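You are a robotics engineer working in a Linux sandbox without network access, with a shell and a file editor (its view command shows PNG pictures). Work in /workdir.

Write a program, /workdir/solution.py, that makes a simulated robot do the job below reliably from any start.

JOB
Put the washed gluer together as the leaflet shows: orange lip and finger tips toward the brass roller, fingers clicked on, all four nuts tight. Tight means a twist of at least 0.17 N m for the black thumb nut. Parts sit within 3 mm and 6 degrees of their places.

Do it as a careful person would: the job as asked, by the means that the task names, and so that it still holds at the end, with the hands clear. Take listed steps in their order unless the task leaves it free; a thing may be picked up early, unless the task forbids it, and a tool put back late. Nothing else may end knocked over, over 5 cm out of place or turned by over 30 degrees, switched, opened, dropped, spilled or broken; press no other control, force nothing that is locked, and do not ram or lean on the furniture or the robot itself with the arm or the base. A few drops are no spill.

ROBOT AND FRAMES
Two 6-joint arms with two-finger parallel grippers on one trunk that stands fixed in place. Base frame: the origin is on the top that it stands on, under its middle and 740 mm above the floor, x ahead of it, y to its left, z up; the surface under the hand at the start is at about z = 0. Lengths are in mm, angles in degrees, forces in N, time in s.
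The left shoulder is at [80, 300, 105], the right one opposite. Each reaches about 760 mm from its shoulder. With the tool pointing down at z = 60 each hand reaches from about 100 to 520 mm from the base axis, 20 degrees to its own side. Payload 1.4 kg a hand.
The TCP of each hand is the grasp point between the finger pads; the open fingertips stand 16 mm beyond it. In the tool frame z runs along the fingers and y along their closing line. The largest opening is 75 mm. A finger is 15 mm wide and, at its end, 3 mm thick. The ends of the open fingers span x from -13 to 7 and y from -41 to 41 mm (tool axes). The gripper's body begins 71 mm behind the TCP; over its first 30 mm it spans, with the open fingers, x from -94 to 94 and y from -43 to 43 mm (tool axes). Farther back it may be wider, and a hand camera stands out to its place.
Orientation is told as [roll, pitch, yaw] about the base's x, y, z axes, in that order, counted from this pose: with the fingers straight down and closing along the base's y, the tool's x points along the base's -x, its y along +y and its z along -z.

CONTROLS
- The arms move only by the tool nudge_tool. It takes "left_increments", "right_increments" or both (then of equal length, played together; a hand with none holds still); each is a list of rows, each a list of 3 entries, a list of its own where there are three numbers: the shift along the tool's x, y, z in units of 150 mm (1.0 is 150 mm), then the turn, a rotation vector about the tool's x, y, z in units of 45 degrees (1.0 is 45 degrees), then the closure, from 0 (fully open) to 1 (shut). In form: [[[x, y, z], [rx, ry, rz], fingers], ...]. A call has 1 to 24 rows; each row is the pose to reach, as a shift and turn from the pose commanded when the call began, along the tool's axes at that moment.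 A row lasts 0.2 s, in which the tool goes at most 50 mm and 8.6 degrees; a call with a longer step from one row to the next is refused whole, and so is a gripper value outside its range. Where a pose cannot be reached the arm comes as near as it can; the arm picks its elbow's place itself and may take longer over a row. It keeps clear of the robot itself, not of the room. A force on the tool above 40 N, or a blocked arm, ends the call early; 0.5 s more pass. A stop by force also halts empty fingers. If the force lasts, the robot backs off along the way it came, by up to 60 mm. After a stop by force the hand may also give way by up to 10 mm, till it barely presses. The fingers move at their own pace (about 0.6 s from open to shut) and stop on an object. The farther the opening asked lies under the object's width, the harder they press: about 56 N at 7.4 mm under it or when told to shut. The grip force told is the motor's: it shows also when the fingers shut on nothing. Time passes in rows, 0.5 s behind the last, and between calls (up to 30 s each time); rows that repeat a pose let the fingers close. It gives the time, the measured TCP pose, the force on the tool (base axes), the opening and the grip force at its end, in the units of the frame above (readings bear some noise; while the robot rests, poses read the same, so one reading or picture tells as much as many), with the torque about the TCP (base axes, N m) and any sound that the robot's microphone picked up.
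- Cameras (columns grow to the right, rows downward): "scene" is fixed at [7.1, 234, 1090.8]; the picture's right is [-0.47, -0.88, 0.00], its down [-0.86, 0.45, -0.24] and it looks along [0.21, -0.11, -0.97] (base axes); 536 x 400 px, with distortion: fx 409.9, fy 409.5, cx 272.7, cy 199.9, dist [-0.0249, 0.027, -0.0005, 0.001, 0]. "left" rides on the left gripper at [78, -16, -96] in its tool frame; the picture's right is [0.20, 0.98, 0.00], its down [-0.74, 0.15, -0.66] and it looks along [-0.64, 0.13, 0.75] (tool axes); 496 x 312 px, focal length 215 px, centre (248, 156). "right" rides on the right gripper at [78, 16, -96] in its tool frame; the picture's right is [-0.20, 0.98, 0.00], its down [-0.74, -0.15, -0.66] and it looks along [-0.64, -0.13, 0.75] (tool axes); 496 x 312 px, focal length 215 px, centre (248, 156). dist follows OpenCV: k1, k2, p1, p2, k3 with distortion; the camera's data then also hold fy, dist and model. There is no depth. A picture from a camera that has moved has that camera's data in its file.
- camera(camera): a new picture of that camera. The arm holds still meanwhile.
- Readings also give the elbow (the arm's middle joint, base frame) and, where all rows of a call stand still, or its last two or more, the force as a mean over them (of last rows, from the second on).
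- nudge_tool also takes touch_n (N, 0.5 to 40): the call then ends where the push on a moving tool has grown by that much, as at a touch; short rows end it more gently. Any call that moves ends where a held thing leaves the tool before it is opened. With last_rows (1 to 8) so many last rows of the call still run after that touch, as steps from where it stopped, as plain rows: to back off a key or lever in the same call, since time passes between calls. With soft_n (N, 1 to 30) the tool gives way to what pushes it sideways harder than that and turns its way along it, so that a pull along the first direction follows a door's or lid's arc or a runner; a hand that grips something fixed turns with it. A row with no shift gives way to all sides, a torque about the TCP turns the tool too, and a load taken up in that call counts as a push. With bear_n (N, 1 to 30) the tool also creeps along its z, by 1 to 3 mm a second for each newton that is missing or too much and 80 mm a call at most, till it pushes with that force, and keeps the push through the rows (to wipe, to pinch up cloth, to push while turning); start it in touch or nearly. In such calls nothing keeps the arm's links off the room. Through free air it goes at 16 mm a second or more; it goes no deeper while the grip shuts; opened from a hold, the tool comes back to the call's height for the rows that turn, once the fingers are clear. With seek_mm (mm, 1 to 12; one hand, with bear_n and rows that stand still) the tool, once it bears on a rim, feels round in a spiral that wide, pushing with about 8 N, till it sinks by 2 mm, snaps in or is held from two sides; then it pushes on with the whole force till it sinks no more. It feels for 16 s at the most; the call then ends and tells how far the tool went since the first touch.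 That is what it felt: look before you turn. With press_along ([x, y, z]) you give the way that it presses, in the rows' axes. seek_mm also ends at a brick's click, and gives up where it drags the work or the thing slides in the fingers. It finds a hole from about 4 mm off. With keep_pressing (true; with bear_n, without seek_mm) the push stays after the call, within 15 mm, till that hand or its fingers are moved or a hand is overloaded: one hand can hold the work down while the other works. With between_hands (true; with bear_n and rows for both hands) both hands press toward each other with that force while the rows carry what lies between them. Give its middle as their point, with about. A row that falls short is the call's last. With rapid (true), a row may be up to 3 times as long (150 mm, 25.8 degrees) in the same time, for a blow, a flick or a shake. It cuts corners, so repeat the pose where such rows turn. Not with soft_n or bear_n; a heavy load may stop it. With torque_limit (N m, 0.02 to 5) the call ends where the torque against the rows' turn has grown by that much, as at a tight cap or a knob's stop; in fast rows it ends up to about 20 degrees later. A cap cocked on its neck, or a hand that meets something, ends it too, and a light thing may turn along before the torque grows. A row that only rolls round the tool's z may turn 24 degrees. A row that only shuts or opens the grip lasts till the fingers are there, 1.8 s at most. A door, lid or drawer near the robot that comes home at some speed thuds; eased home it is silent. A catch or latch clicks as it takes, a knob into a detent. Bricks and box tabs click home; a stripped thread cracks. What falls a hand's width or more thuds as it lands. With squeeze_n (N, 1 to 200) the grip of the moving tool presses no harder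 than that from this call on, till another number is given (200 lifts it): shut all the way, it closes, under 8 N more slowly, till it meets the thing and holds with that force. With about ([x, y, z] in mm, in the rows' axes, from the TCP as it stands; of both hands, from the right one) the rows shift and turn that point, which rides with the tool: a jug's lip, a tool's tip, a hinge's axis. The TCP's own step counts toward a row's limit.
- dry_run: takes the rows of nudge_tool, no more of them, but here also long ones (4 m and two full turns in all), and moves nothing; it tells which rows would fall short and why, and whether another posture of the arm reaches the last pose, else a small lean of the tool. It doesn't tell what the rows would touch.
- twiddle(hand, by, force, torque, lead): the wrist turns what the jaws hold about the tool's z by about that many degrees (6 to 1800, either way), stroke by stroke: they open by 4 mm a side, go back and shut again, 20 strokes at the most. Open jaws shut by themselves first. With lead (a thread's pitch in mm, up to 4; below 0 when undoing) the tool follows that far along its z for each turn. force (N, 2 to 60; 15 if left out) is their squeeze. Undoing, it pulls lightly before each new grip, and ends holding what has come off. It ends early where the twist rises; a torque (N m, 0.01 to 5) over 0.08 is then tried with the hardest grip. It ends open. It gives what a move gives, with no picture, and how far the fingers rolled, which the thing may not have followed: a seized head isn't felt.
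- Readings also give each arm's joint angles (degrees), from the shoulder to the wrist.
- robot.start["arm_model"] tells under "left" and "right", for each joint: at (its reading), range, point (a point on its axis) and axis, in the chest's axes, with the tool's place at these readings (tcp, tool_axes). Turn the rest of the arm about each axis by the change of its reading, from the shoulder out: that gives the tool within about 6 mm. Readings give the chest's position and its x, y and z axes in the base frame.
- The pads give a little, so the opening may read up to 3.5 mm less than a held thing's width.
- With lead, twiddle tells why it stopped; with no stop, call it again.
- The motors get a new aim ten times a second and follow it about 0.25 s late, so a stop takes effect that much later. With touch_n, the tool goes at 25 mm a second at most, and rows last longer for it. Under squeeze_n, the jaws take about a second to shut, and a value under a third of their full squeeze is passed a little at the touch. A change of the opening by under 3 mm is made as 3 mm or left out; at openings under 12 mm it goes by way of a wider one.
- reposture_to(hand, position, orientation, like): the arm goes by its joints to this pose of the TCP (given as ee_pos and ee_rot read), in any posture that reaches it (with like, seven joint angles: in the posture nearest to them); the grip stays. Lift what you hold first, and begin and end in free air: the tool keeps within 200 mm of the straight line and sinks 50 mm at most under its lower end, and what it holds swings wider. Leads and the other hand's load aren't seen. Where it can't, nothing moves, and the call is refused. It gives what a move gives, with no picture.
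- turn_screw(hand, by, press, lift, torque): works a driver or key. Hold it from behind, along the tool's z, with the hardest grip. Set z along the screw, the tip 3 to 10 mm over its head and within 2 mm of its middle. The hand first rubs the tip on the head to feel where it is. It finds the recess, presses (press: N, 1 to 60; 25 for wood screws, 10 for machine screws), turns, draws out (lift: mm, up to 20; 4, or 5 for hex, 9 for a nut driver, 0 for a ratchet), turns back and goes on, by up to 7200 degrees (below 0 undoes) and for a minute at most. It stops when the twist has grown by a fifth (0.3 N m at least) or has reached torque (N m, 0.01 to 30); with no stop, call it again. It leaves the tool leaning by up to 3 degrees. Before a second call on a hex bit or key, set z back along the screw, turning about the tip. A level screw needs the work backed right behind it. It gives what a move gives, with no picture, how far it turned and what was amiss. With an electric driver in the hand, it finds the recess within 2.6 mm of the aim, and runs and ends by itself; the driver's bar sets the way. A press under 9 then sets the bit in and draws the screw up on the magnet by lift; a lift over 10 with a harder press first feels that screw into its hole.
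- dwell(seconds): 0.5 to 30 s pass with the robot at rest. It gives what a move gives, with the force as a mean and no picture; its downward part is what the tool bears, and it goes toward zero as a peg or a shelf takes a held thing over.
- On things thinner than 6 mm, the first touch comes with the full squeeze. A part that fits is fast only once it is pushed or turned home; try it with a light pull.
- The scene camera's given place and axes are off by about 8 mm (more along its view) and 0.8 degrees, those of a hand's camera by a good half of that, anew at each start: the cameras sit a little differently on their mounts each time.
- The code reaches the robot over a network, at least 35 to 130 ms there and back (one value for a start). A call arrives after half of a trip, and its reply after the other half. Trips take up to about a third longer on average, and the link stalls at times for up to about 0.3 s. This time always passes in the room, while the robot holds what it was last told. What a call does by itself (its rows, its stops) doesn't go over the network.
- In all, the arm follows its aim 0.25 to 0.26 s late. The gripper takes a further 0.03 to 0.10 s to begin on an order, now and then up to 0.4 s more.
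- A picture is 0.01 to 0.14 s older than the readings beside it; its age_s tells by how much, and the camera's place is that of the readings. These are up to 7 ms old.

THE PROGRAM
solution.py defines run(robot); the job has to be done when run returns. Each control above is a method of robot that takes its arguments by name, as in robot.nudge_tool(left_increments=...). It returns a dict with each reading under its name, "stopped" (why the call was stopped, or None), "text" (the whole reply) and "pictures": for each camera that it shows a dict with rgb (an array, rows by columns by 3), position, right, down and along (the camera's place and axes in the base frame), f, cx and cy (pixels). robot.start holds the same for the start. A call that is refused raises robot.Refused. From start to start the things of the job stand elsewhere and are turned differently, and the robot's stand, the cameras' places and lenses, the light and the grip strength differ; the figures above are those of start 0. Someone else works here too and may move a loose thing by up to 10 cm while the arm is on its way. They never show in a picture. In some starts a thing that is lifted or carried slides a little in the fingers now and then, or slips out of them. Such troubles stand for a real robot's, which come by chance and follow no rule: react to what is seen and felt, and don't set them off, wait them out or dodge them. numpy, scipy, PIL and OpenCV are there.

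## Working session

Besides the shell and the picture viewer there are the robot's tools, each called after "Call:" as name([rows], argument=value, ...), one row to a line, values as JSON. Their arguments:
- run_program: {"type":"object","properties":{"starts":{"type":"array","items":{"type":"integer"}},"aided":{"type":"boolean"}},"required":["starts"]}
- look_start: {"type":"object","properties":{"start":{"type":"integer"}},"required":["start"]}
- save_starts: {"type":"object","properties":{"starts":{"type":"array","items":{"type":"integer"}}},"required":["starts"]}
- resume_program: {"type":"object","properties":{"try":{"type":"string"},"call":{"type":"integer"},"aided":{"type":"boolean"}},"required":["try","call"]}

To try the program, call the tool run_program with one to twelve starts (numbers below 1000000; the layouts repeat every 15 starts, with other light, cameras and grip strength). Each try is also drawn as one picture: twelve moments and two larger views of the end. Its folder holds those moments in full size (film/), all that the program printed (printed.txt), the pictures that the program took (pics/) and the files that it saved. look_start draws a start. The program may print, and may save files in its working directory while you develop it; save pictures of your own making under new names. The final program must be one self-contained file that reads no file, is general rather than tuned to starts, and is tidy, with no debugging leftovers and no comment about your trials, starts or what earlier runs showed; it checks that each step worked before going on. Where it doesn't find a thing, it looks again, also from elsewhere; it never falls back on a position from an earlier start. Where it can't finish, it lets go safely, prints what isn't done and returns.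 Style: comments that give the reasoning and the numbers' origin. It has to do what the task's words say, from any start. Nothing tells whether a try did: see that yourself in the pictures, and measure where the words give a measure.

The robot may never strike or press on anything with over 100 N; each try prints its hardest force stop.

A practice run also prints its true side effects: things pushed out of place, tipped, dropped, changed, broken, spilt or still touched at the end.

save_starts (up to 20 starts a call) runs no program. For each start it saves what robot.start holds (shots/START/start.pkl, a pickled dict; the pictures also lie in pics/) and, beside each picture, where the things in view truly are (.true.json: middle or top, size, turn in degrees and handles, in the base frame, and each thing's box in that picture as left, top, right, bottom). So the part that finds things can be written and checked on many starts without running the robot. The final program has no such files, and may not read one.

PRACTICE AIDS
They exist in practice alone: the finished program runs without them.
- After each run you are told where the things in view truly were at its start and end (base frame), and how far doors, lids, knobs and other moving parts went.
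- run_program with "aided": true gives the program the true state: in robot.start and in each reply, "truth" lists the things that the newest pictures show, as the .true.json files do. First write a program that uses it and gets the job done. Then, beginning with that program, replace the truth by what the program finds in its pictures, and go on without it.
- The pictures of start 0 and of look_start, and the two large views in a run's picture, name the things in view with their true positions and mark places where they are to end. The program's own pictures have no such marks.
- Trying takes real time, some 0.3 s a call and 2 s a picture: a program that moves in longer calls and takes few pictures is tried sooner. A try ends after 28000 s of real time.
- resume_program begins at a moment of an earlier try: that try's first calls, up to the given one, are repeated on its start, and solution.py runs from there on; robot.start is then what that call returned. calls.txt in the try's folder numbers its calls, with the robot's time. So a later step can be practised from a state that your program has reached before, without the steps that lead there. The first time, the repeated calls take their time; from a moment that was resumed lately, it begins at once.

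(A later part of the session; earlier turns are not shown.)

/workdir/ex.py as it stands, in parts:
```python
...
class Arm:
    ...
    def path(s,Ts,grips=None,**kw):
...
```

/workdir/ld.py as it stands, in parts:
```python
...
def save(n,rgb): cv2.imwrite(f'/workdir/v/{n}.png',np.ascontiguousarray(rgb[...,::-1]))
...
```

Call:
run_program(starts=[93,94,95,96,97,98,99,100])

```text
start 93: the program ran to its end; ended at 3510 s after 2670 calls; force stops 1, the hardest at 40 N; side effects: none; picture: runs/031_start93/film.png
truly, at the start (base frame, mm): bronze bearing middle [162.0, 420.0, 15.0], turned -96.0 degrees; nylon bearing middle [225.0, -349.0, 16.0], turned -105.0 degrees; red cheek cap middle [363.0, 474.0, 5.0], turned -59.0 degrees; bronze bearing middle [223.0, 413.0, 15.0], turned -100.0 degrees; nylon bearing middle [484.0, -332.0, 16.0], turned -108.0 degrees; red cheek cap middle [225.0, -297.0, 5.0], turned -112.0 degrees; steel glue pan middle [214.0, 293.0, 12.0], turned -64.0 degrees; brass glue roller middle [324.0, 315.0, 25.0], turned -90.0 degrees; black rubber roller middle [396.0, 315.0, 25.0], turned -90.0 degrees; orange wiper bar middle [302.0, -186.0, 8.0], turned -89.0 degrees; peg bar middle [350.0, -175.0, 11.0], turned -88.0 degrees; steel feed plate middle [233.0, -170.0, 17.0], turned -93.0 degrees; black thumb nut middle [165.0, 55.0, 7.0], turned -77.0 degrees; black thumb nut middle [193.0, 138.0, 7.0], turned -116.0 degrees; black thumb nut middle [169.0, 10.0, 7.0], turned -85.0 degrees; black thumb nut middle [219.0, -48.0, 7.0], turned -110.0 degrees
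truly, at the end (base frame, mm): bronze bearing middle [355.0, -30.0, 41.0], turned -90.0 degrees; nylon bearing middle [225.0, -349.0, 16.0], turned -105.0 degrees; bronze bearing middle [355.0, 150.0, 41.0], turned -90.0 degrees; nylon bearing middle [484.0, -332.0, 16.0], turned -108.0 degrees; red cheek cap middle [225.0, -297.0, 5.0], turned -112.0 degrees; steel glue pan middle [355.0, 61.0, 26.0], turned 90.0 degrees; brass glue roller middle [355.0, 59.0, 46.0], turned 90.0 degrees; black rubber roller middle [396.0, 315.0, 25.0], turned -90.0 degrees; orange wiper bar middle [315.0, 60.0, 49.0], turned -90.0 degrees; peg bar middle [405.0, 61.0, 52.0], turned 90.0 degrees; steel feed plate middle [233.0, -170.0, 17.0], turned -93.0 degrees; black thumb nut middle [165.0, 55.0, 7.0], turned -77.0 degrees; black thumb nut middle [193.0, 138.0, 7.0], turned -116.0 degrees; black thumb nut middle [169.0, 10.0, 7.0], turned -85.0 degrees; black thumb nut middle [219.0, -48.0, 7.0], turned -110.0 degrees; brass stripper finger middle [394.0, -118.0, 7.0], turned 8.0 degrees
Setback with the peg bar: stopped in row 5 (right hand): the held thing left the tool.
Setback with the brass finger: it does not sit in its place.
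Setback with the brass finger: it does not sit in its place.
Setback with the brass finger: it does not sit in its place.
Setback with the brass finger: it does not sit in its place.
Setback with the brass finger: it does not sit in its place.
Setback with the brass finger: it does not sit in its place.
Setback with the brass finger: it does not sit in its place.
Setback with the brass finger: it does not sit in its place.
Setback with the brass finger: it does not sit in its place.
Setback with the brass finger: it does not sit in its place.
Setback with the brass finger: it does not sit in its place.
Setback with the brass finger: it does not sit in its place.
Setback with the brass finger: it does not sit in its place.
Setback with the brass finger: it does not sit in its place.
Setback with the brass finger: it is not in the frame.
Setback with the brass finger: it does not sit in its place.
Setback with the brass finger: it does not sit in its place.
Setback with the brass finger: it does not sit in its place.
Setback with the brass finger: it does not sit in its place.
Setback with the brass finger: it does not sit in its place.
Setback with the brass finger: stopped in row 2 (left hand): the force on the tool passed its limit at 40 N (the readings are from after the stop).
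Stopped (brass finger: stopped in row 2 (left hand): the force on the tool passed its limit at 40 N (the readings are from after the stop)). Not done: brass finger, brass finger, brass finger, nylon bearing, nylon bearing, black roller, red cap, red cap, thumb nut, thumb nut, thumb nut, thumb nut, feed plate

start 94: the program ran to its end; ended at 2768 s after 1545 calls; force stops 0; side effects: none; picture: runs/031_start94/film.png
truly, at the start (base frame, mm): bronze bearing middle [253.0, 399.0, 15.0], turned -99.0 degrees; nylon bearing middle [379.0, -282.0, 16.0], turned -79.0 degrees; red cheek cap middle [294.0, 482.0, 5.0], turned -75.0 degrees; bronze bearing middle [211.0, 504.0, 15.0], turned -67.0 degrees; nylon bearing middle [485.0, -356.0, 16.0], turned -68.0 degrees; red cheek cap middle [283.0, -390.0, 5.0], turned -108.0 degrees; steel glue pan middle [213.0, 280.0, 12.0], turned -98.0 degrees; brass glue roller middle [324.0, 315.0, 25.0], turned -90.0 degrees; black rubber roller middle [396.0, 315.0, 25.0], turned -90.0 degrees; orange wiper bar middle [291.0, -208.0, 8.0], turned -91.0 degrees; peg bar middle [453.0, -208.0, 11.0], turned -92.0 degrees; steel feed plate middle [106.0, -103.0, 7.0], turned -85.0 degrees; black thumb nut middle [166.0, 96.0, 7.0], turned -105.0 degrees; black thumb nut middle [224.0, 163.0, 7.0], turned -93.0 degrees; black thumb nut middle [186.0, 45.0, 7.0], turned -118.0 degrees; black thumb nut middle [214.0, -57.0, 7.0], turned -74.0 degrees
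truly, at the end (base frame, mm): bronze bearing middle [355.0, -30.0, 41.0], turned -90.0 degrees; nylon bearing middle [355.0, 150.0, 72.0], turned 90.0 degrees; red cheek cap middle [356.0, 149.0, 95.0], turned -90.0 degrees; nylon bearing middle [355.0, -30.0, 72.0], turned -90.0 degrees; red cheek cap middle [354.0, -31.0, 95.0], turned -90.0 degrees; steel glue pan middle [355.0, 61.0, 26.0], turned 90.0 degrees; brass glue roller middle [354.0, 60.0, 46.0], turned 90.0 degrees; black rubber roller middle [355.0, 60.0, 80.0], turned 90.0 degrees; orange wiper bar middle [315.0, 59.0, 49.0], turned -90.0 degrees; peg bar middle [405.0, 60.0, 52.0], turned -90.0 degrees; steel feed plate middle [289.0, 60.0, 70.0], turned -90.0 degrees; black thumb nut middle [327.0, 150.0, 106.0], turned -76.0 degrees; black thumb nut middle [327.0, -30.0, 106.0], turned -148.0 degrees; black thumb nut middle [383.0, 150.0, 106.0], turned -77.0 degrees; black thumb nut middle [383.0, -30.0, 106.0], turned -129.0 degrees; brass stripper finger middle [393.0, 104.0, 64.0], turned -90.0 degrees
The gluer is put together.

start 95: the program ran to its end; ended at 2594 s after 1534 calls; force stops 0; side effects: none; picture: runs/031_start95/film.png
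truly, at the start (base frame, mm): nylon bearing middle [250.0, -260.0, 16.0], turned -93.0 degrees; red cheek cap middle [412.0, 468.0, 5.0], turned -87.0 degrees; bronze bearing middle [238.0, 463.0, 15.0], turned -93.0 degrees; nylon bearing middle [343.0, -364.0, 16.0], turned -80.0 degrees; red cheek cap middle [223.0, -363.0, 5.0], turned -98.0 degrees; steel glue pan middle [169.0, 277.0, 12.0], turned -89.0 degrees; brass glue roller middle [324.0, 315.0, 25.0], turned -90.0 degrees; black rubber roller middle [396.0, 315.0, 25.0], turned -90.0 degrees; orange wiper bar middle [317.0, -196.0, 8.0], turned -88.0 degrees; peg bar middle [474.0, -126.0, 11.0], turned -86.0 degrees; steel feed plate middle [163.0, -164.0, 7.0], turned -81.0 degrees; black thumb nut middle [210.0, 157.0, 7.0], turned -108.0 degrees; black thumb nut middle [193.0, 94.0, 7.0], turned -121.0 degrees; black thumb nut middle [166.0, 10.0, 7.0], turned -84.0 degrees; black thumb nut middle [188.0, -40.0, 7.0], turned -78.0 degrees; brass stripper finger middle [422.0, -103.0, 7.0], turned 20.0 degrees
truly, at the end (base frame, mm): bronze bearing middle [355.0, -30.0, 41.0], turned -90.0 degrees; nylon bearing middle [355.0, -30.0, 72.0], turned -90.0 degrees; red cheek cap middle [355.0, 150.0, 95.0], turned -90.0 degrees; red cheek cap middle [354.0, -31.0, 95.0], turned -90.0 degrees; steel glue pan middle [355.0, 61.0, 26.0], turned 90.0 degrees; brass glue roller middle [354.0, 59.0, 46.0], turned 90.0 degrees; black rubber roller middle [354.0, 59.0, 80.0], turned 90.0 degrees; orange wiper bar middle [315.0, 60.0, 49.0], turned -90.0 degrees; peg bar middle [405.0, 59.0, 52.0], turned -90.0 degrees; steel feed plate middle [289.0, 60.0, 70.0], turned -90.0 degrees; black thumb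 nut middle [327.0, -30.0, 106.0], turned -116.0 degrees; black thumb nut middle [383.0, 150.0, 106.0], turned -85.0 degrees; black thumb nut middle [327.0, 150.0, 106.0], turned -22.0 degrees; black thumb nut middle [383.0, -30.0, 106.0], turned -124.0 degrees; brass stripper finger middle [393.0, 103.0, 64.0], turned -90.0 degrees; brass stripper finger middle [393.0, 15.0, 64.0], turned -90.0 degrees
Setback with the bronze bearing: it is not where it was.
The gluer is put together.

start 96: the program ran to its end; ended at 2622 s after 1519 calls; force stops 0; side effects: none; picture: runs/031_start96/film.png
truly, at the start (base frame, mm): bronze bearing middle [227.0, 400.0, 15.0], turned -100.0 degrees; nylon bearing middle [235.0, -351.0, 16.0], turned -98.0 degrees; red cheek cap middle [428.0, 461.0, 5.0], turned -113.0 degrees; nylon bearing middle [478.0, -227.0, 16.0], turned -64.0 degrees; red cheek cap middle [337.0, -398.0, 5.0], turned -76.0 degrees; steel glue pan middle [178.0, 269.0, 12.0], turned -94.0 degrees; brass glue roller middle [324.0, 315.0, 25.0], turned -90.0 degrees; black rubber roller middle [396.0, 315.0, 25.0], turned -90.0 degrees; orange wiper bar middle [277.0, -195.0, 8.0], turned -95.0 degrees; peg bar middle [352.0, -207.0, 11.0], turned -84.0 degrees; steel feed plate middle [98.0, -108.0, 7.0], turned -93.0 degrees; black thumb nut middle [258.0, 235.0, 7.0], turned -98.0 degrees; black thumb nut middle [167.0, 3.0, 7.0], turned -84.0 degrees; black thumb nut middle [222.0, 107.0, 7.0], turned -93.0 degrees; black thumb nut middle [146.0, 58.0, 7.0], turned -80.0 degrees; brass stripper finger middle [475.0, -103.0, 7.0], turned -14.0 degrees
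truly, at the end (base frame, mm): bronze bearing middle [355.0, 150.0, 41.0], turned -90.0 degrees; nylon bearing middle [355.0, 150.0, 72.0], turned 90.0 degrees; red cheek cap middle [354.0, 151.0, 95.0], turned -90.0 degrees; bronze bearing middle [355.0, -30.0, 41.0], turned -90.0 degrees; nylon bearing middle [355.0, -30.0, 72.0], turned -90.0 degrees; red cheek cap middle [354.0, -31.0, 95.0], turned -90.0 degrees; steel glue pan middle [355.0, 61.0, 26.0], turned 90.0 degrees; brass glue roller middle [355.0, 61.0, 46.0], turned 90.0 degrees; black rubber roller middle [355.0, 60.0, 80.0], turned 90.0 degrees; orange wiper bar middle [316.0, 60.0, 49.0], turned -90.0 degrees; peg bar middle [405.0, 60.0, 52.0], turned -90.0 degrees; steel feed plate middle [289.0, 60.0, 70.0], turned -90.0 degrees; black thumb nut middle [327.0, -30.0, 106.0], turned 162.0 degrees; black thumb nut middle [383.0, -30.0, 106.0], turned 175.0 degrees; black thumb nut middle [327.0, 150.0, 106.0], turned -14.0 degrees; black thumb nut middle [383.0, 150.0, 106.0], turned -2.0 degrees
The gluer is put together.

start 97: the program ran to its end; ended at 2558 s after 1501 calls; force stops 0; side effects: none; picture: runs/031_start97/film.png
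truly, at the start (base frame, mm): bronze bearing middle [248.0, 417.0, 15.0], turned -82.0 degrees; nylon bearing middle [237.0, -306.0, 16.0], turned -100.0 degrees; red cheek cap middle [394.0, 479.0, 5.0], turned -65.0 degrees; bronze bearing middle [276.0, 508.0, 15.0], turned -115.0 degrees; nylon bearing middle [429.0, -314.0, 16.0], turned -125.0 degrees; red cheek cap middle [370.0, -378.0, 5.0], turned -79.0 degrees; steel glue pan middle [202.0, 272.0, 12.0], turned -81.0 degrees; brass glue roller middle [324.0, 315.0, 25.0], turned -90.0 degrees; black rubber roller middle [396.0, 315.0, 25.0], turned -90.0 degrees; orange wiper bar middle [276.0, -173.0, 8.0], turned -91.0 degrees; peg bar middle [338.0, -185.0, 11.0], turned -99.0 degrees; steel feed plate middle [155.0, -182.0, 7.0], turned -79.0 degrees; black thumb nut middle [216.0, 164.0, 7.0], turned -84.0 degrees; black thumb nut middle [177.0, 90.0, 7.0], turned -103.0 degrees; black thumb nut middle [221.0, 79.0, 7.0], turned -87.0 degrees; black thumb nut middle [159.0, -22.0, 7.0], turned -78.0 degrees
truly, at the end (base frame, mm): red cheek cap middle [355.0, 151.0, 95.0], turned -90.0 degrees; bronze bearing middle [355.0, -30.0, 41.0], turned -90.0 degrees; nylon bearing middle [355.0, -30.0, 72.0], turned -90.0 degrees; red cheek cap middle [354.0, -31.0, 95.0], turned -90.0 degrees; steel glue pan middle [355.0, 61.0, 26.0], turned 90.0 degrees; brass glue roller middle [355.0, 61.0, 46.0], turned 90.0 degrees; black rubber roller middle [354.0, 59.0, 80.0], turned 90.0 degrees; orange wiper bar middle [315.0, 60.0, 49.0], turned -90.0 degrees; peg bar middle [405.0, 59.0, 52.0], turned -90.0 degrees; steel feed plate middle [289.0, 60.0, 70.0], turned -90.0 degrees; black thumb nut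 middle [327.0, -30.0, 106.0], turned -143.0 degrees; black thumb nut middle [327.0, 150.0, 106.0], turned -68.0 degrees; black thumb nut middle [383.0, 150.0, 106.0], turned -46.0 degrees; black thumb nut middle [383.0, -30.0, 106.0], turned -133.0 degrees; brass stripper finger middle [392.0, 59.0, 64.0], turned -90.0 degrees; brass stripper finger middle [392.0, 103.0, 64.0], turned -90.0 degrees
The gluer is put together.

start 98: the program ran to its end; ended at 2378 s after 1389 calls; force stops 0; side effects: none; picture: runs/031_start98/film.png
truly, at the start (base frame, mm): bronze bearing middle [184.0, 416.0, 15.0], turned -67.0 degrees; nylon bearing middle [279.0, -364.0, 16.0], turned -104.0 degrees; red cheek cap middle [304.0, 494.0, 5.0], turned -105.0 degrees; bronze bearing middle [261.0, 399.0, 15.0], turned -73.0 degrees; nylon bearing middle [425.0, -308.0, 16.0], turned -92.0 degrees; red cheek cap middle [161.0, -344.0, 5.0], turned -122.0 degrees; steel glue pan middle [203.0, 287.0, 12.0], turned -87.0 degrees; brass glue roller middle [324.0, 315.0, 25.0], turned -90.0 degrees; black rubber roller middle [396.0, 315.0, 25.0], turned -90.0 degrees; orange wiper bar middle [295.0, -178.0, 8.0], turned -100.0 degrees; peg bar middle [366.0, -205.0, 11.0], turned -97.0 degrees; steel feed plate middle [158.0, -146.0, 7.0], turned -81.0 degrees; black thumb nut middle [208.0, 167.0, 7.0], turned -63.0 degrees; black thumb nut middle [195.0, 87.0, 7.0], turned -122.0 degrees; black thumb nut middle [219.0, 38.0, 7.0], turned -89.0 degrees; black thumb nut middle [146.0, 61.0, 7.0], turned -84.0 degrees
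truly, at the end (base frame, mm): bronze bearing middle [355.0, -30.0, 41.0], turned -90.0 degrees; nylon bearing middle [355.0, 150.0, 72.0], turned 90.0 degrees; red cheek cap middle [354.0, 150.0, 95.0], turned -90.0 degrees; bronze bearing middle [355.0, 150.0, 41.0], turned -90.0 degrees; nylon bearing middle [355.0, -30.0, 72.0], turned -90.0 degrees; red cheek cap middle [355.0, -30.0, 95.0], turned -90.0 degrees; steel glue pan middle [355.0, 61.0, 26.0], turned 90.0 degrees; brass glue roller middle [355.0, 60.0, 46.0], turned 90.0 degrees; black rubber roller middle [355.0, 60.0, 80.0], turned 90.0 degrees; orange wiper bar middle [316.0, 60.0, 49.0], turned -90.0 degrees; peg bar middle [405.0, 60.0, 52.0], turned -90.0 degrees; steel feed plate middle [289.0, 60.0, 70.0], turned -90.0 degrees; black thumb nut middle [327.0, -30.0, 106.0], turned -122.0 degrees; black thumb nut middle [327.0, 150.0, 106.0], turned -88.0 degrees; black thumb nut middle [383.0, -30.0, 106.0], turned -151.0 degrees; black thumb nut middle [383.0, 150.0, 106.0], turned 0.0 degrees
The gluer is put together.

start 99: the program ran to its end; ended at 2610 s after 1502 calls; force stops 0; side effects: none; picture: runs/031_start99/film.png
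truly, at the start (base frame, mm): bronze bearing middle [145.0, 412.0, 15.0], turned -74.0 degrees; nylon bearing middle [267.0, -333.0, 16.0], turned -80.0 degrees; red cheek cap middle [429.0, 490.0, 5.0], turned -76.0 degrees; bronze bearing middle [222.0, 430.0, 15.0], turned -88.0 degrees; nylon bearing middle [396.0, -264.0, 16.0], turned -101.0 degrees; red cheek cap middle [192.0, -362.0, 5.0], turned -122.0 degrees; steel glue pan middle [203.0, 287.0, 12.0], turned -98.0 degrees; brass glue roller middle [324.0, 315.0, 25.0], turned -90.0 degrees; black rubber roller middle [396.0, 315.0, 25.0], turned -90.0 degrees; orange wiper bar middle [291.0, -188.0, 8.0], turned -95.0 degrees; peg bar middle [348.0, -185.0, 11.0], turned -89.0 degrees; steel feed plate middle [165.0, -184.0, 7.0], turned -87.0 degrees; black thumb nut middle [148.0, 90.0, 7.0], turned -87.0 degrees; black thumb nut middle [226.0, 155.0, 7.0], turned -94.0 degrees; black thumb nut middle [191.0, 21.0, 7.0], turned -85.0 degrees; black thumb nut middle [214.0, -33.0, 7.0], turned -79.0 degrees
truly, at the end (base frame, mm): bronze bearing middle [355.0, -30.0, 41.0], turned -90.0 degrees; red cheek cap middle [355.0, 150.0, 95.0], turned -90.0 degrees; nylon bearing middle [355.0, -30.0, 72.0], turned -90.0 degrees; red cheek cap middle [354.0, -31.0, 95.0], turned -90.0 degrees; steel glue pan middle [355.0, 61.0, 26.0], turned 90.0 degrees; brass glue roller middle [355.0, 61.0, 46.0], turned 90.0 degrees; black rubber roller middle [355.0, 60.0, 80.0], turned 90.0 degrees; orange wiper bar middle [315.0, 60.0, 49.0], turned -90.0 degrees; peg bar middle [405.0, 60.0, 52.0], turned -90.0 degrees; steel feed plate middle [289.0, 60.0, 70.0], turned -90.0 degrees; black thumb nut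 middle [383.0, 150.0, 106.0], turned -50.0 degrees; black thumb nut middle [327.0, -30.0, 106.0], turned -149.0 degrees; black thumb nut middle [327.0, 150.0, 106.0], turned -51.0 degrees; black thumb nut middle [383.0, -30.0, 106.0], turned -134.0 degrees; brass stripper finger middle [393.0, 104.0, 64.0], turned -90.0 degrees; brass stripper finger middle [393.0, 16.0, 64.0], turned -90.0 degrees
Setback with the bronze bearing: it is not where it was.
The gluer is put together.

start 100: the program ran to its end; ended at 2509 s after 1451 calls; force stops 0; side effects: none; picture: runs/031_start100/film.png
truly, at the start (base frame, mm): bronze bearing middle [142.0, 409.0, 15.0], turned -100.0 degrees; nylon bearing middle [329.0, -345.0, 16.0], turned -114.0 degrees; red cheek cap middle [291.0, 498.0, 5.0], turned -104.0 degrees; bronze bearing middle [244.0, 450.0, 15.0], turned -87.0 degrees; nylon bearing middle [470.0, -350.0, 16.0], turned -91.0 degrees; red cheek cap middle [197.0, -346.0, 5.0], turned -83.0 degrees; steel glue pan middle [202.0, 298.0, 12.0], turned -84.0 degrees; brass glue roller middle [324.0, 315.0, 25.0], turned -90.0 degrees; black rubber roller middle [396.0, 315.0, 25.0], turned -90.0 degrees; orange wiper bar middle [312.0, -184.0, 8.0], turned -88.0 degrees; peg bar middle [379.0, -208.0, 11.0], turned -91.0 degrees; steel feed plate middle [233.0, -197.0, 17.0], turned -88.0 degrees; black thumb nut middle [192.0, 171.0, 7.0], turned -78.0 degrees; black thumb nut middle [179.0, 104.0, 7.0], turned -74.0 degrees; black thumb nut middle [170.0, 34.0, 7.0], turned -70.0 degrees; black thumb nut middle [217.0, -59.0, 7.0], turned -103.0 degrees
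truly, at the end (base frame, mm): bronze bearing middle [355.0, -30.0, 41.0], turned -90.0 degrees; red cheek cap middle [354.0, 150.0, 95.0], turned -90.0 degrees; nylon bearing middle [355.0, -30.0, 72.0], turned -90.0 degrees; red cheek cap middle [354.0, -31.0, 95.0], turned -90.0 degrees; steel glue pan middle [355.0, 61.0, 26.0], turned 90.0 degrees; brass glue roller middle [355.0, 60.0, 46.0], turned 90.0 degrees; black rubber roller middle [354.0, 60.0, 80.0], turned 90.0 degrees; orange wiper bar middle [315.0, 60.0, 49.0], turned -90.0 degrees; peg bar middle [405.0, 60.0, 52.0], turned -90.0 degrees; steel feed plate middle [289.0, 60.0, 70.0], turned -90.0 degrees; black thumb nut middle [327.0, -30.0, 106.0], turned -134.0 degrees; black thumb nut middle [327.0, 150.0, 106.0], turned -41.0 degrees; black thumb nut middle [383.0, 150.0, 106.0], turned -35.0 degrees; black thumb nut middle [383.0, -30.0, 106.0], turned -154.0 degrees; brass stripper finger middle [392.0, 16.0, 64.0], turned -90.0 degrees; brass stripper finger middle [393.0, 104.0, 64.0], turned -90.0 degrees
The gluer is put together.
```

```bash
cd /workdir; ls runs/031_start93; ls runs/031_start93/pics | wc -l; ls runs/031_start93/pics | head -5; head -c 1500 runs/031_start93/calls.txt; echo; grep -n -i "click\|snap\|thud\|left the tool\|limit" runs/031_start93/calls.txt | cut -c1-220 | head -30; cat dv.py
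```

```text
calls.txt
film
film.png
pics
printed.txt
solution.py
594
000_left.json
000_left.png
000_right.json
000_right.png
000_scene.json
1 1.4 s nudge_tool
2 2.1 s reposture_to
3 3.5 s nudge_tool
4 4.3 s reposture_to
5 4.8 s dry_run
6 7.5 s nudge_tool
7 7.5 s camera
8 9.1 s nudge_tool
9 9.2 s camera
10 10.5 s nudge_tool
11 10.6 s camera
12 11.9 s nudge_tool
13 12.0 s camera
14 14.0 s dry_run
15 17.1 s nudge_tool
16 17.3 s camera
17 17.8 s dry_run
18 19.1 s nudge_tool
19 19.2 s camera
20 19.7 s dry_run
21 23.3 s nudge_tool
22 23.4 s camera
23 23.8 s dry_run
24 26.6 s nudge_tool
25 26.6 s camera
26 27.1 s dry_run
27 28.3 s nudge_tool
28 28.3 s camera
29 28.7 s dry_run
30 31.9 s nudge_tool
31 31.9 s camera
32 32.5 s dry_run
33 36.4 s nudge_tool
34 36.5 s camera
35 36.9 s dry_run
36 38.4 s nudge_tool
37 38.5 s camera
38 38.9 s dry_run
39 40.4 s nudge_tool
40 40.5 s camera
41 40.9 s dry_run
42 42.4 s nudge_tool
43 42.5 s camera
44 42.9 s dry_run
45 44.6 s nudge_tool
46 44.7 s camera
47 45.0 s dry_run
48 46.6 s nudge_tool
49 46.6 s camera
50 47.0 s dry_run
51 48.6 s nudge_tool
52 48.6 s camera
53 49.0 s dry_run
54 54.4 s nudge_tool
55 57.1 s nudge_tool
56 57.5 s dry_run
57 60.4 s nudge_tool
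58 60.5 s camera
59 62.1 s nudge_tool
60 62.1 s camera
61 63.5 s nudge_tool
62 63.5 s camera
63 64.9 s nudge_tool
64 64.9 s camera
65 66.8 s dry_run
66 69.9 s nudge_tool
67 70.0 s camera
68 70.6 s dry_run
69 72.0 s nudge_tool
70 72.0 s camera
71 72.5 s dry_run
72 76.1 s nudge_tool
73 76.1 s camera
74 76.7 s dry_run
75 79.5 s nudge_tool
76 79.5 s camera
77 80.0 s dry_run
78 81.1 s nudge_tool
79 81.2 s camera
80 81.7 s dry_run
81 8
from prog import *
import ld, time, pickle
from ld import grid as tiles, save, vd, nviews, small
def bench(st):
    class R: start=ld.start(st%15)
    return Bench(R)
def load(run,st,n,b=None,cal=None):
    d=vd(run,st,n); v=View(dict(d['pic'],rgb=d['rgb'])); v.q,v.opening,v.tool=d['q'],d['opening'],d['tool']; v.side=d['side']; v.truth=d['truth']; v.d=d
    v.camera=v.tool@d['mount']; v.blockers=hand_bodies(inv(d['mount']),v.opening)[:3]
    if b is not None:
        v.arm=b.arms[d['side']=='right']; v.arm.mount_camera(v)
    return v
def draw(v,items,k=2,others=(),crop=None,gamma=.7):
    im=cv2.resize(ld.gam(v.rgb,gamma),None,fx=k,fy=k,interpolation=cv2.INTER_CUBIC); cols=[(255,255,0),(255,0,255),(0,255,255),(255,0,0),(255,255,255)]; pts=[]
    for i,(s,p) in enumerate(items):
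        rows=v.visible_edges(s,p,[o for o in others if o[1] is not p])
        uv=(v.project_edges(rows,p)[1]+.5)*k if len(rows) else []
        for x,y in uv: im[int(y),int(x)]=cols[i%5]; pts.append((x,y))
    if crop is not None:
        c=(v.pixels(moved(inv(v.camera),np.array([crop[0]],float)))[0]*k).astype(int); w,h=crop[1]*k//2,crop[2]*k//2
        im=np.pad(im,((2000,2000),(2000,2000),(0,0)))[2000+c[1]-h:2000+c[1]+h,2000+c[0]-w:2000+c[0]+w]
    return np.ascontiguousarray(im[::-1,::-1])
def calibrated(run,st):
    b=bench(st); c=pickle.load(open(ld.rundir(run,st)+'/cal.pkl','rb')); b.frame=c['frame']
    for a,e,m in zip(b.arms,c['errors'],c['mounts']): a.set_errors(e); a.mount=m
    return b
def all_truth(run,st):
    T={}
    for n in range(nviews(run,st)):
        for t in vd(run,st,n)['truth'] or []: T[t['name'],tuple(t['centre'])]=t
    return list(T.values())
def stocked(run,st):
    b=calibrated(run,st); V=[load(run,st,n,b) for n in range(nviews(run,st))]; V=[v for v in V if v.opening>70]
    L,P=pickle.load(open(ld.rundir(run,st)+'/found.pkl','rb')); K={k.name:k for k in KINDS}
    if run==12:
        for v in V: v.camera=raised(v.camera,2.1)
        for a in b.arms:
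            e=a.errors.copy(); e[14]+=2.1; a.set_errors(e)
    b.leaflet=[(LEAFLET,l) for l in L]; b.parts=[Part(K[n],p) for n,p in P]; b.bare=Overhead(V,0)
    b.fixtures += [(CRADLE, part.pose) for part in b.parts if part.kind in (BRASS_ROLLER, BLACK_ROLLER)]
    return b
KN={k.name+getattr(e,'label',''):e for k in KINDS for e in [k]+k.toppled}
def scene(v):
    w=v.d['world']; items=[(FRAME,w['frame'])]; held=None
    for n,p,ih,f in w['parts']:
        if p is None: held=(KN[n].shape,v.tool@ih)
        elif f: items.append((KN[n].shape,p))
    return items,held
def job_at(run,st,left):
    class R: start=ld.start(st%15); Refused=KeyError
    j=Job(R); restore(j,ld.rundir(run,st),left); return j
```

View /workdir/runs/031_start93/film.png

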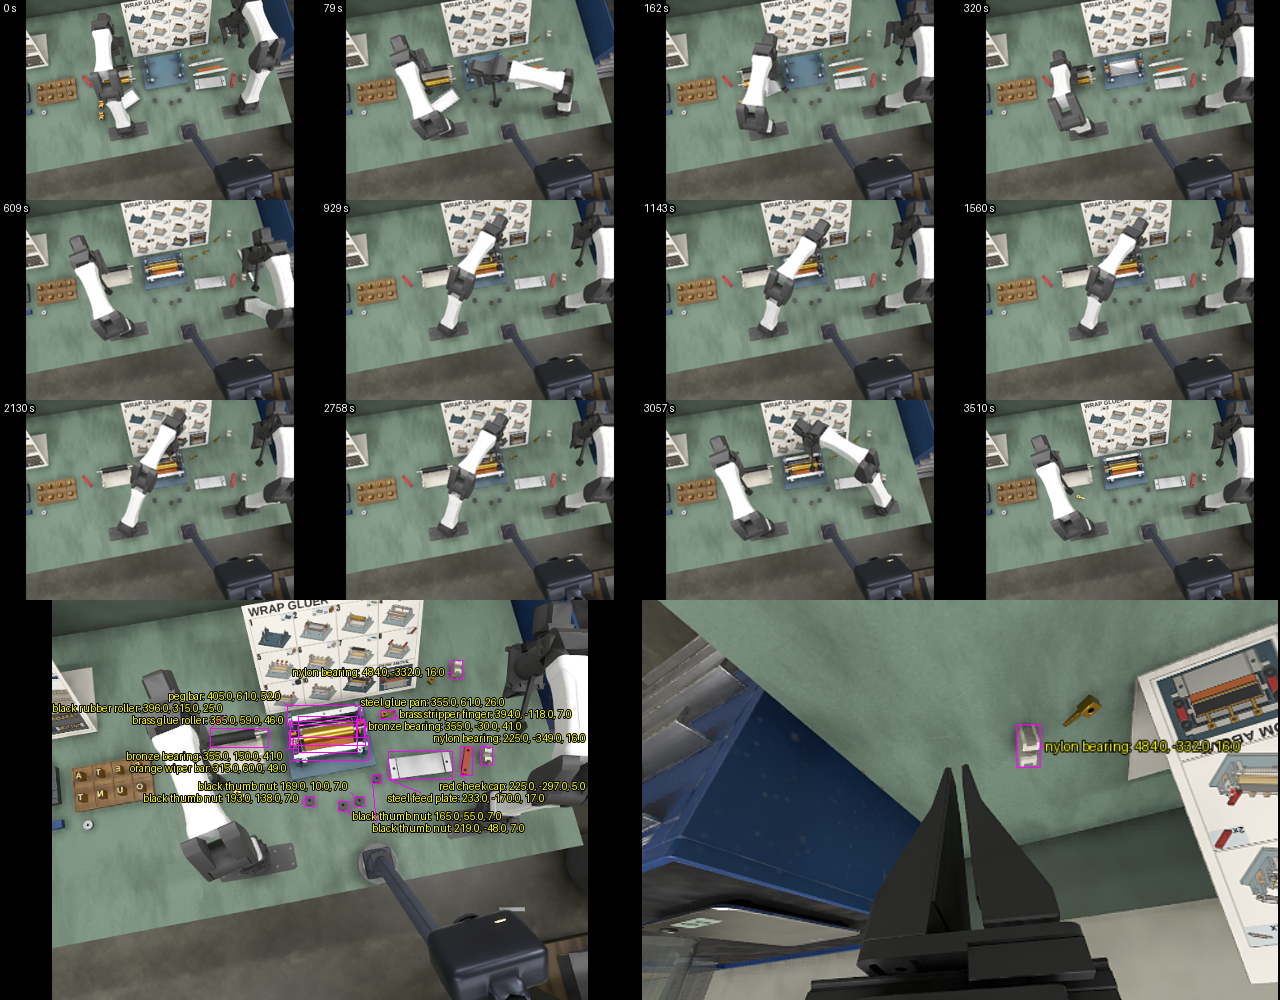

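```bash
cd /workdir; ls runs/031_start93/pics/*.png | awk -F/ '{print $NF}' | tr '\n' ' ' | cut -c1-3200; echo; cat runs/031_start93/pics/$(ls runs/031_start93/pics | grep json | sed -n 120p); grep camera runs/031_start93/calls.txt | awk '{printf "%d:%d:%d ", NR, $1, $2}' | cut -c1-2600
```

```text
000_left.png 000_right.png 000_scene.png 008_left.png 010_left.png 012_left.png 014_left.png 018_left.png 022_left.png 025_left.png 029_left.png 032_left.png 036_left.png 039_left.png 043_left.png 046_left.png 049_left.png 053_left.png 056_left.png 059_left.png 067_right.png 069_right.png 071_right.png 073_right.png 077_right.png 081_right.png 084_right.png 088_right.png 091_right.png 095_right.png 098_right.png 1005_right.png 102_right.png 1039_left.png 1043_left.png 1048_left.png 1051_left.png 105_right.png 1062_left.png 1065_left.png 1069_left.png 1072_left.png 1076_left.png 1080_left.png 109_right.png 1104_left.png 112_right.png 1130_left.png 115_right.png 1161_left.png 1165_left.png 1171_left.png 1175_left.png 1178_left.png 1182_left.png 1186_left.png 1190_left.png 119_right.png 1218_left.png 1247_left.png 1279_right.png 1281_right.png 1287_right.png 128_left.png 1290_right.png 1294_right.png 1296_right.png 131_left.png 1323_right.png 1349_right.png 135_left.png 1379_right.png 1385_left.png 1391_left.png 1395_left.png 1398_left.png 1402_left.png 1404_left.png 140_left.png 1432_left.png 145_left.png 1461_left.png 147_left.png 1491_right.png 1497_right.png 1505_right.png 1508_right.png 1514_right.png 1516_right.png 1518_right.png 1521_right.png 1550_right.png 1579_right.png 159_left.png 1610_right.png 1616_left.png 1622_left.png 1627_left.png 1630_left.png 1640_left.png 1642_left.png 1646_left.png 1649_left.png 1657_left.png 1659_left.png 165_left.png 1687_left.png 170_left.png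 1716_left.png 1747_left.png 174_left.png 1752_left.png 1757_left.png 1760_left.png 1764_left.png 1766_left.png 178_left.png 1797_left.png 1826_left.png 182_left.png 1856_left.png 185_left.png 1863_right.png 1866_right.png 1874_right.png 1877_right.png 1883_right.png 1887_right.png 1910_right.png 1939_right.png 1972_left.png 1978_left.png 1985_left.png 1988_left.png 1993_left.png 1995_left.png 1997_left.png 2021_left.png 2050_left.png 207_left.png 2081_left.png 2087_right.png 2088_right.png 2091_right.png 2097_left.png 2103_left.png 2107_left.png 2110_left.png 2116_left.png 2118_left.png 211_left.png 2144_left.png 214_left.png 2172_left.png 219_left.png 2203_left.png 2207_left.png 2213_left.png 2218_left.png 2221_left.png 2228_left.png 222_left.png 2231_left.png 2258_left.png 226_left.png 2287_left.png 229_left.png 231_left.png 2321_right.png 2325_right.png 2331_right.png 2334_right.png 2342_right.png 2344_right.png 2375_right.png 2404_right.png 2434_right.png 2440_left.png 2446_left.png 2450_left.png 2453_left.png 2458_left.png 245_left.png 2460_left.png 2462_left.png 2490_left.png 249_left.png 2519_left.png 252_left.png 2553_right.png 2559_right.png 2566_right.png 2569_right.png 256_left.png 2573_right.png 2575_right.png 2578_right.png 260_left.png 2610_right.png 2639_right.png 265_left.png 2667_right.png 2674_left.png 2680_left.png 2687_left.png 2690_left.png 269_left.png 2703_left.png 2705_left.png 2709_left.png 2712_left.png 2717_left.png 2719_left.png 2736_left.png 281_left.png 289_right.png 291_right.png 295_right.png 298_right.png 305_right.png 307_right.png 320_right.png 324_right.png 330_right.png 334_right.png 342_right.png 345_right.png 349_right.png 352_

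{"position": [264.4, 133.0, 218.5], "right": [-0.2146, 0.9745, -0.0655], "down": [0.6476, 0.1921, 0.7373], "along": [0.7312, 0.1159, -0.6723], "f": 214.9, "cx": 248.0, "cy": 156.0, "age_s": 0.024}1:7:7 2:9:9 3:11:10 4:13:12 5:16:17 6:19:19 7:22:23 8:25:26 9:28:28 10:31:31 11:34:36 12:37:38 13:40:40 14:43:42 15:46:44 16:49:46 17:52:48 18:58:60 19:60:62 20:62:63 21:64:64 22:67:70 23:70:72 24:73:76 25:76:79 26:79:81 27:82:85 28:85:89 29:88:91 30:91:93 31:94:95 32:97:98 33:100:100 34:103:101 35:110:147 36:112:150 37:116:155 38:120:167 39:124:172 40:126:174 41:137:191 42:142:201 43:146:208 44:150:214 45:153:218 46:157:222 47:160:227 48:179:255 49:183:262 50:186:267 51:190:273 52:193:279 53:197:284 54:199:286 55:201:289 56:214:308 57:218:317 58:220:320 59:224:325 60:228:335 61:232:340 62:236:348 63:247:363 64:254:378 65:256:381 66:260:387 67:263:392 68:269:401 69:271:404 70:283:421 71:287:435 72:292:445 73:296:450 74:304:460 75:307:466 76:310:471 77:313:473 78:316:475 79:319:478 80:324:492 81:328:500 82:333:508 83:337:516 84:351:541 85:354:543 86:357:545 87:360:548 88:364:559 89:366:562 90:370:568 91:373:572 92:384:591 93:387:592 94:390:595 95:393:598 96:397:613 97:402:622 98:406:628 99:409:634 100:413:639 101:415:642 102:428:661 103:432:668 104:434:671 105:440:681 106:444:690 107:451:700 108:457:712 109:482:743 110:511:776 111:544:818 112:550:829 113:554:834 114:557:837 115:561:841 116:563:844 117:590:877 118:619:910 119:647:940 120:651:945 121:657:957 122:662:965 123:665:967 124:669:971 125:671:973 126:697:1004 127:726:1037 128:754:1066 129:757:1071 130:762:1079 131:765:1081 132:769:1086 133:771:1088 134:773:1091 135:787:1118 136:810:1143 137:837:1171 138:866:1204 139:872:1213 140:878:1224 141:885:1236 142:888:1239 143:892:1243 144:895:1248 145:918:1272 146:947:1304 147:980:1347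 148:984:1354 149:989:1361 150:992:1367 151:1003:1384 152:1006:1389 153:1010:1395 154:1013:1400 155:1017:1404 156:1020:1409 157:1044:1435 158:1070:1462 159:1100:1496 160:1104:1502 161:1110:1513 162:1114:1518 163:1117:1521 164:1121:1525 165:1125:1532 166:1129:1539 167:1156:1573 168:1185:1605 169:1216:1643 170:1218:1646 171:1224:1655 172:1227:1657 173:1231:1662 174:1233:1664 175:1260:1698 176:1286:1725 177:1315:1758 178:1321:1768 179:1327:1779 180:1331:1785 181:1334:1787 182:1338:1792 183:1340:1794 184:1367:1827 185:1396:1860 186:1426:1895 187:1432:1906 188:1439:1918 189:1442:1920 190:1448:1929 191:1450:1932 192:1452:1935 193:1455:1939 194:1484:1977 195:1513:2010 196:1543:2045 197:1549:2056 198:1555:2067 199:1560:2075 200:1563:2080 201:1573:2095 202:1575:2098 203:1579:2104 204:1582:2109 205:1590:2122 206:1592:2125 207:1619:2159 208:1648:2192 209:1679:2228 210:1684:2237 211:1688:2242 212:1691:2245 213:1695:2249 214:1697:2252 215:1728:2293 216:1757:2326 217:1787:2360 218:1793:2370
```

```bash
cd /workdir; cat > t63.py <<'E'
import sys,glob,cv2,numpy as np,re,os
from ld import grid as tiles, save
d=sys.argv[1]; lo,hi,step=map(int,sys.argv[2:5]); k=float(sys.argv[5]) if len(sys.argv)>5 else 1
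F=sorted(glob.glob(d+'/pics/*.png'),key=lambda f:int(os.path.basename(f).split('_')[0]))
F=[f for f in F if lo<=int(os.path.basename(f).split('_')[0])<=hi][::step]; T=[]
for f in F:
    im=cv2.imread(f)[::-1,::-1,::-1]; im=cv2.resize(im,None,fx=k,fy=k,interpolation=cv2.INTER_CUBIC); im=np.ascontiguousarray((255*(im/255.)**.7).astype(np.uint8)); cv2.putText(im,os.path.basename(f)[:-4],(5,20),0,.6,(255,255,0),2); T.append(im)
save('a',tiles(T,3 if k<1.2 else 2))
E
python3 t63.py runs/031_start93 330 470 2
```

```text
(no output)
```

View /workdir/v/a.png

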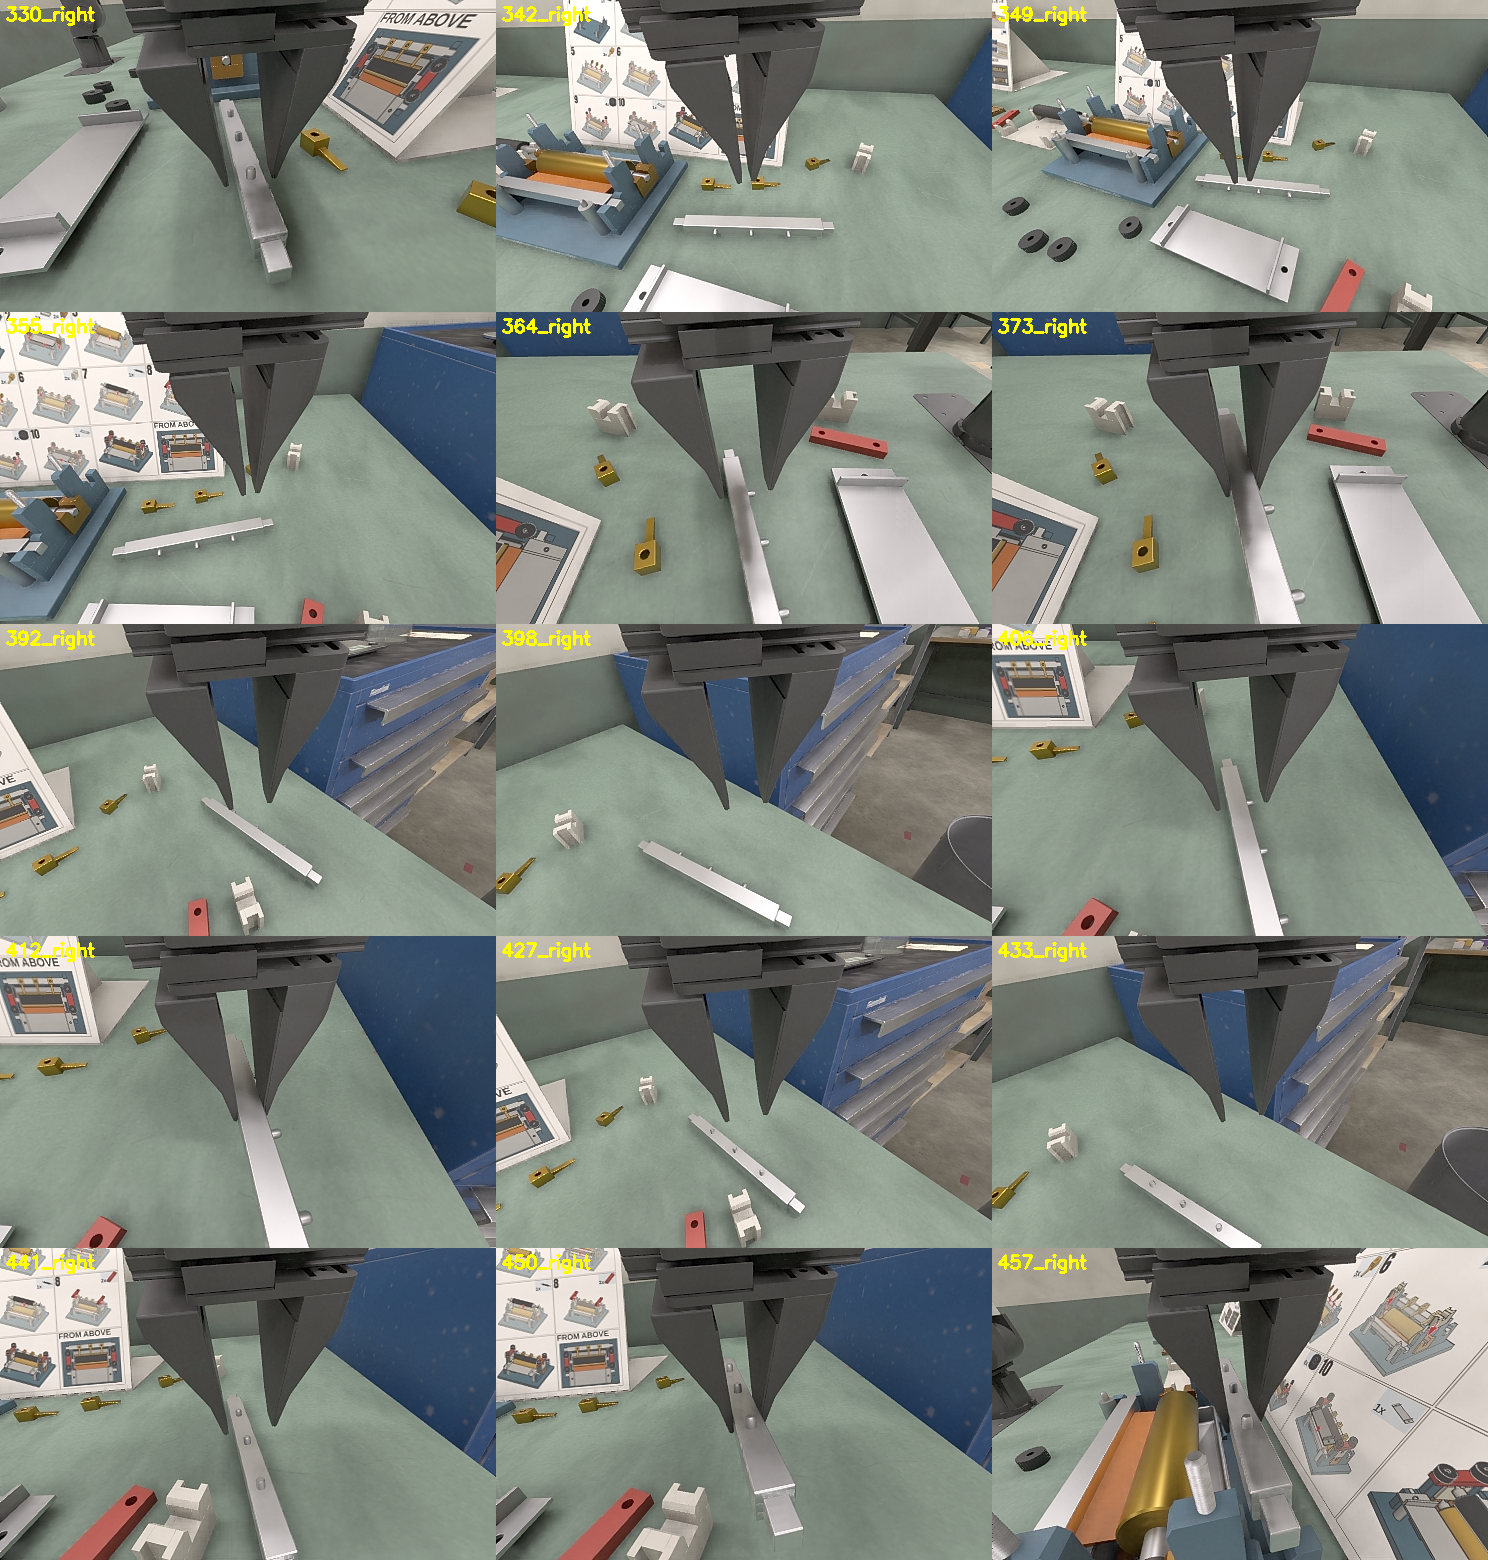

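```bash
cd /workdir; python3 t63.py runs/031_start93 470 700 1
```

```text
(no output)
```

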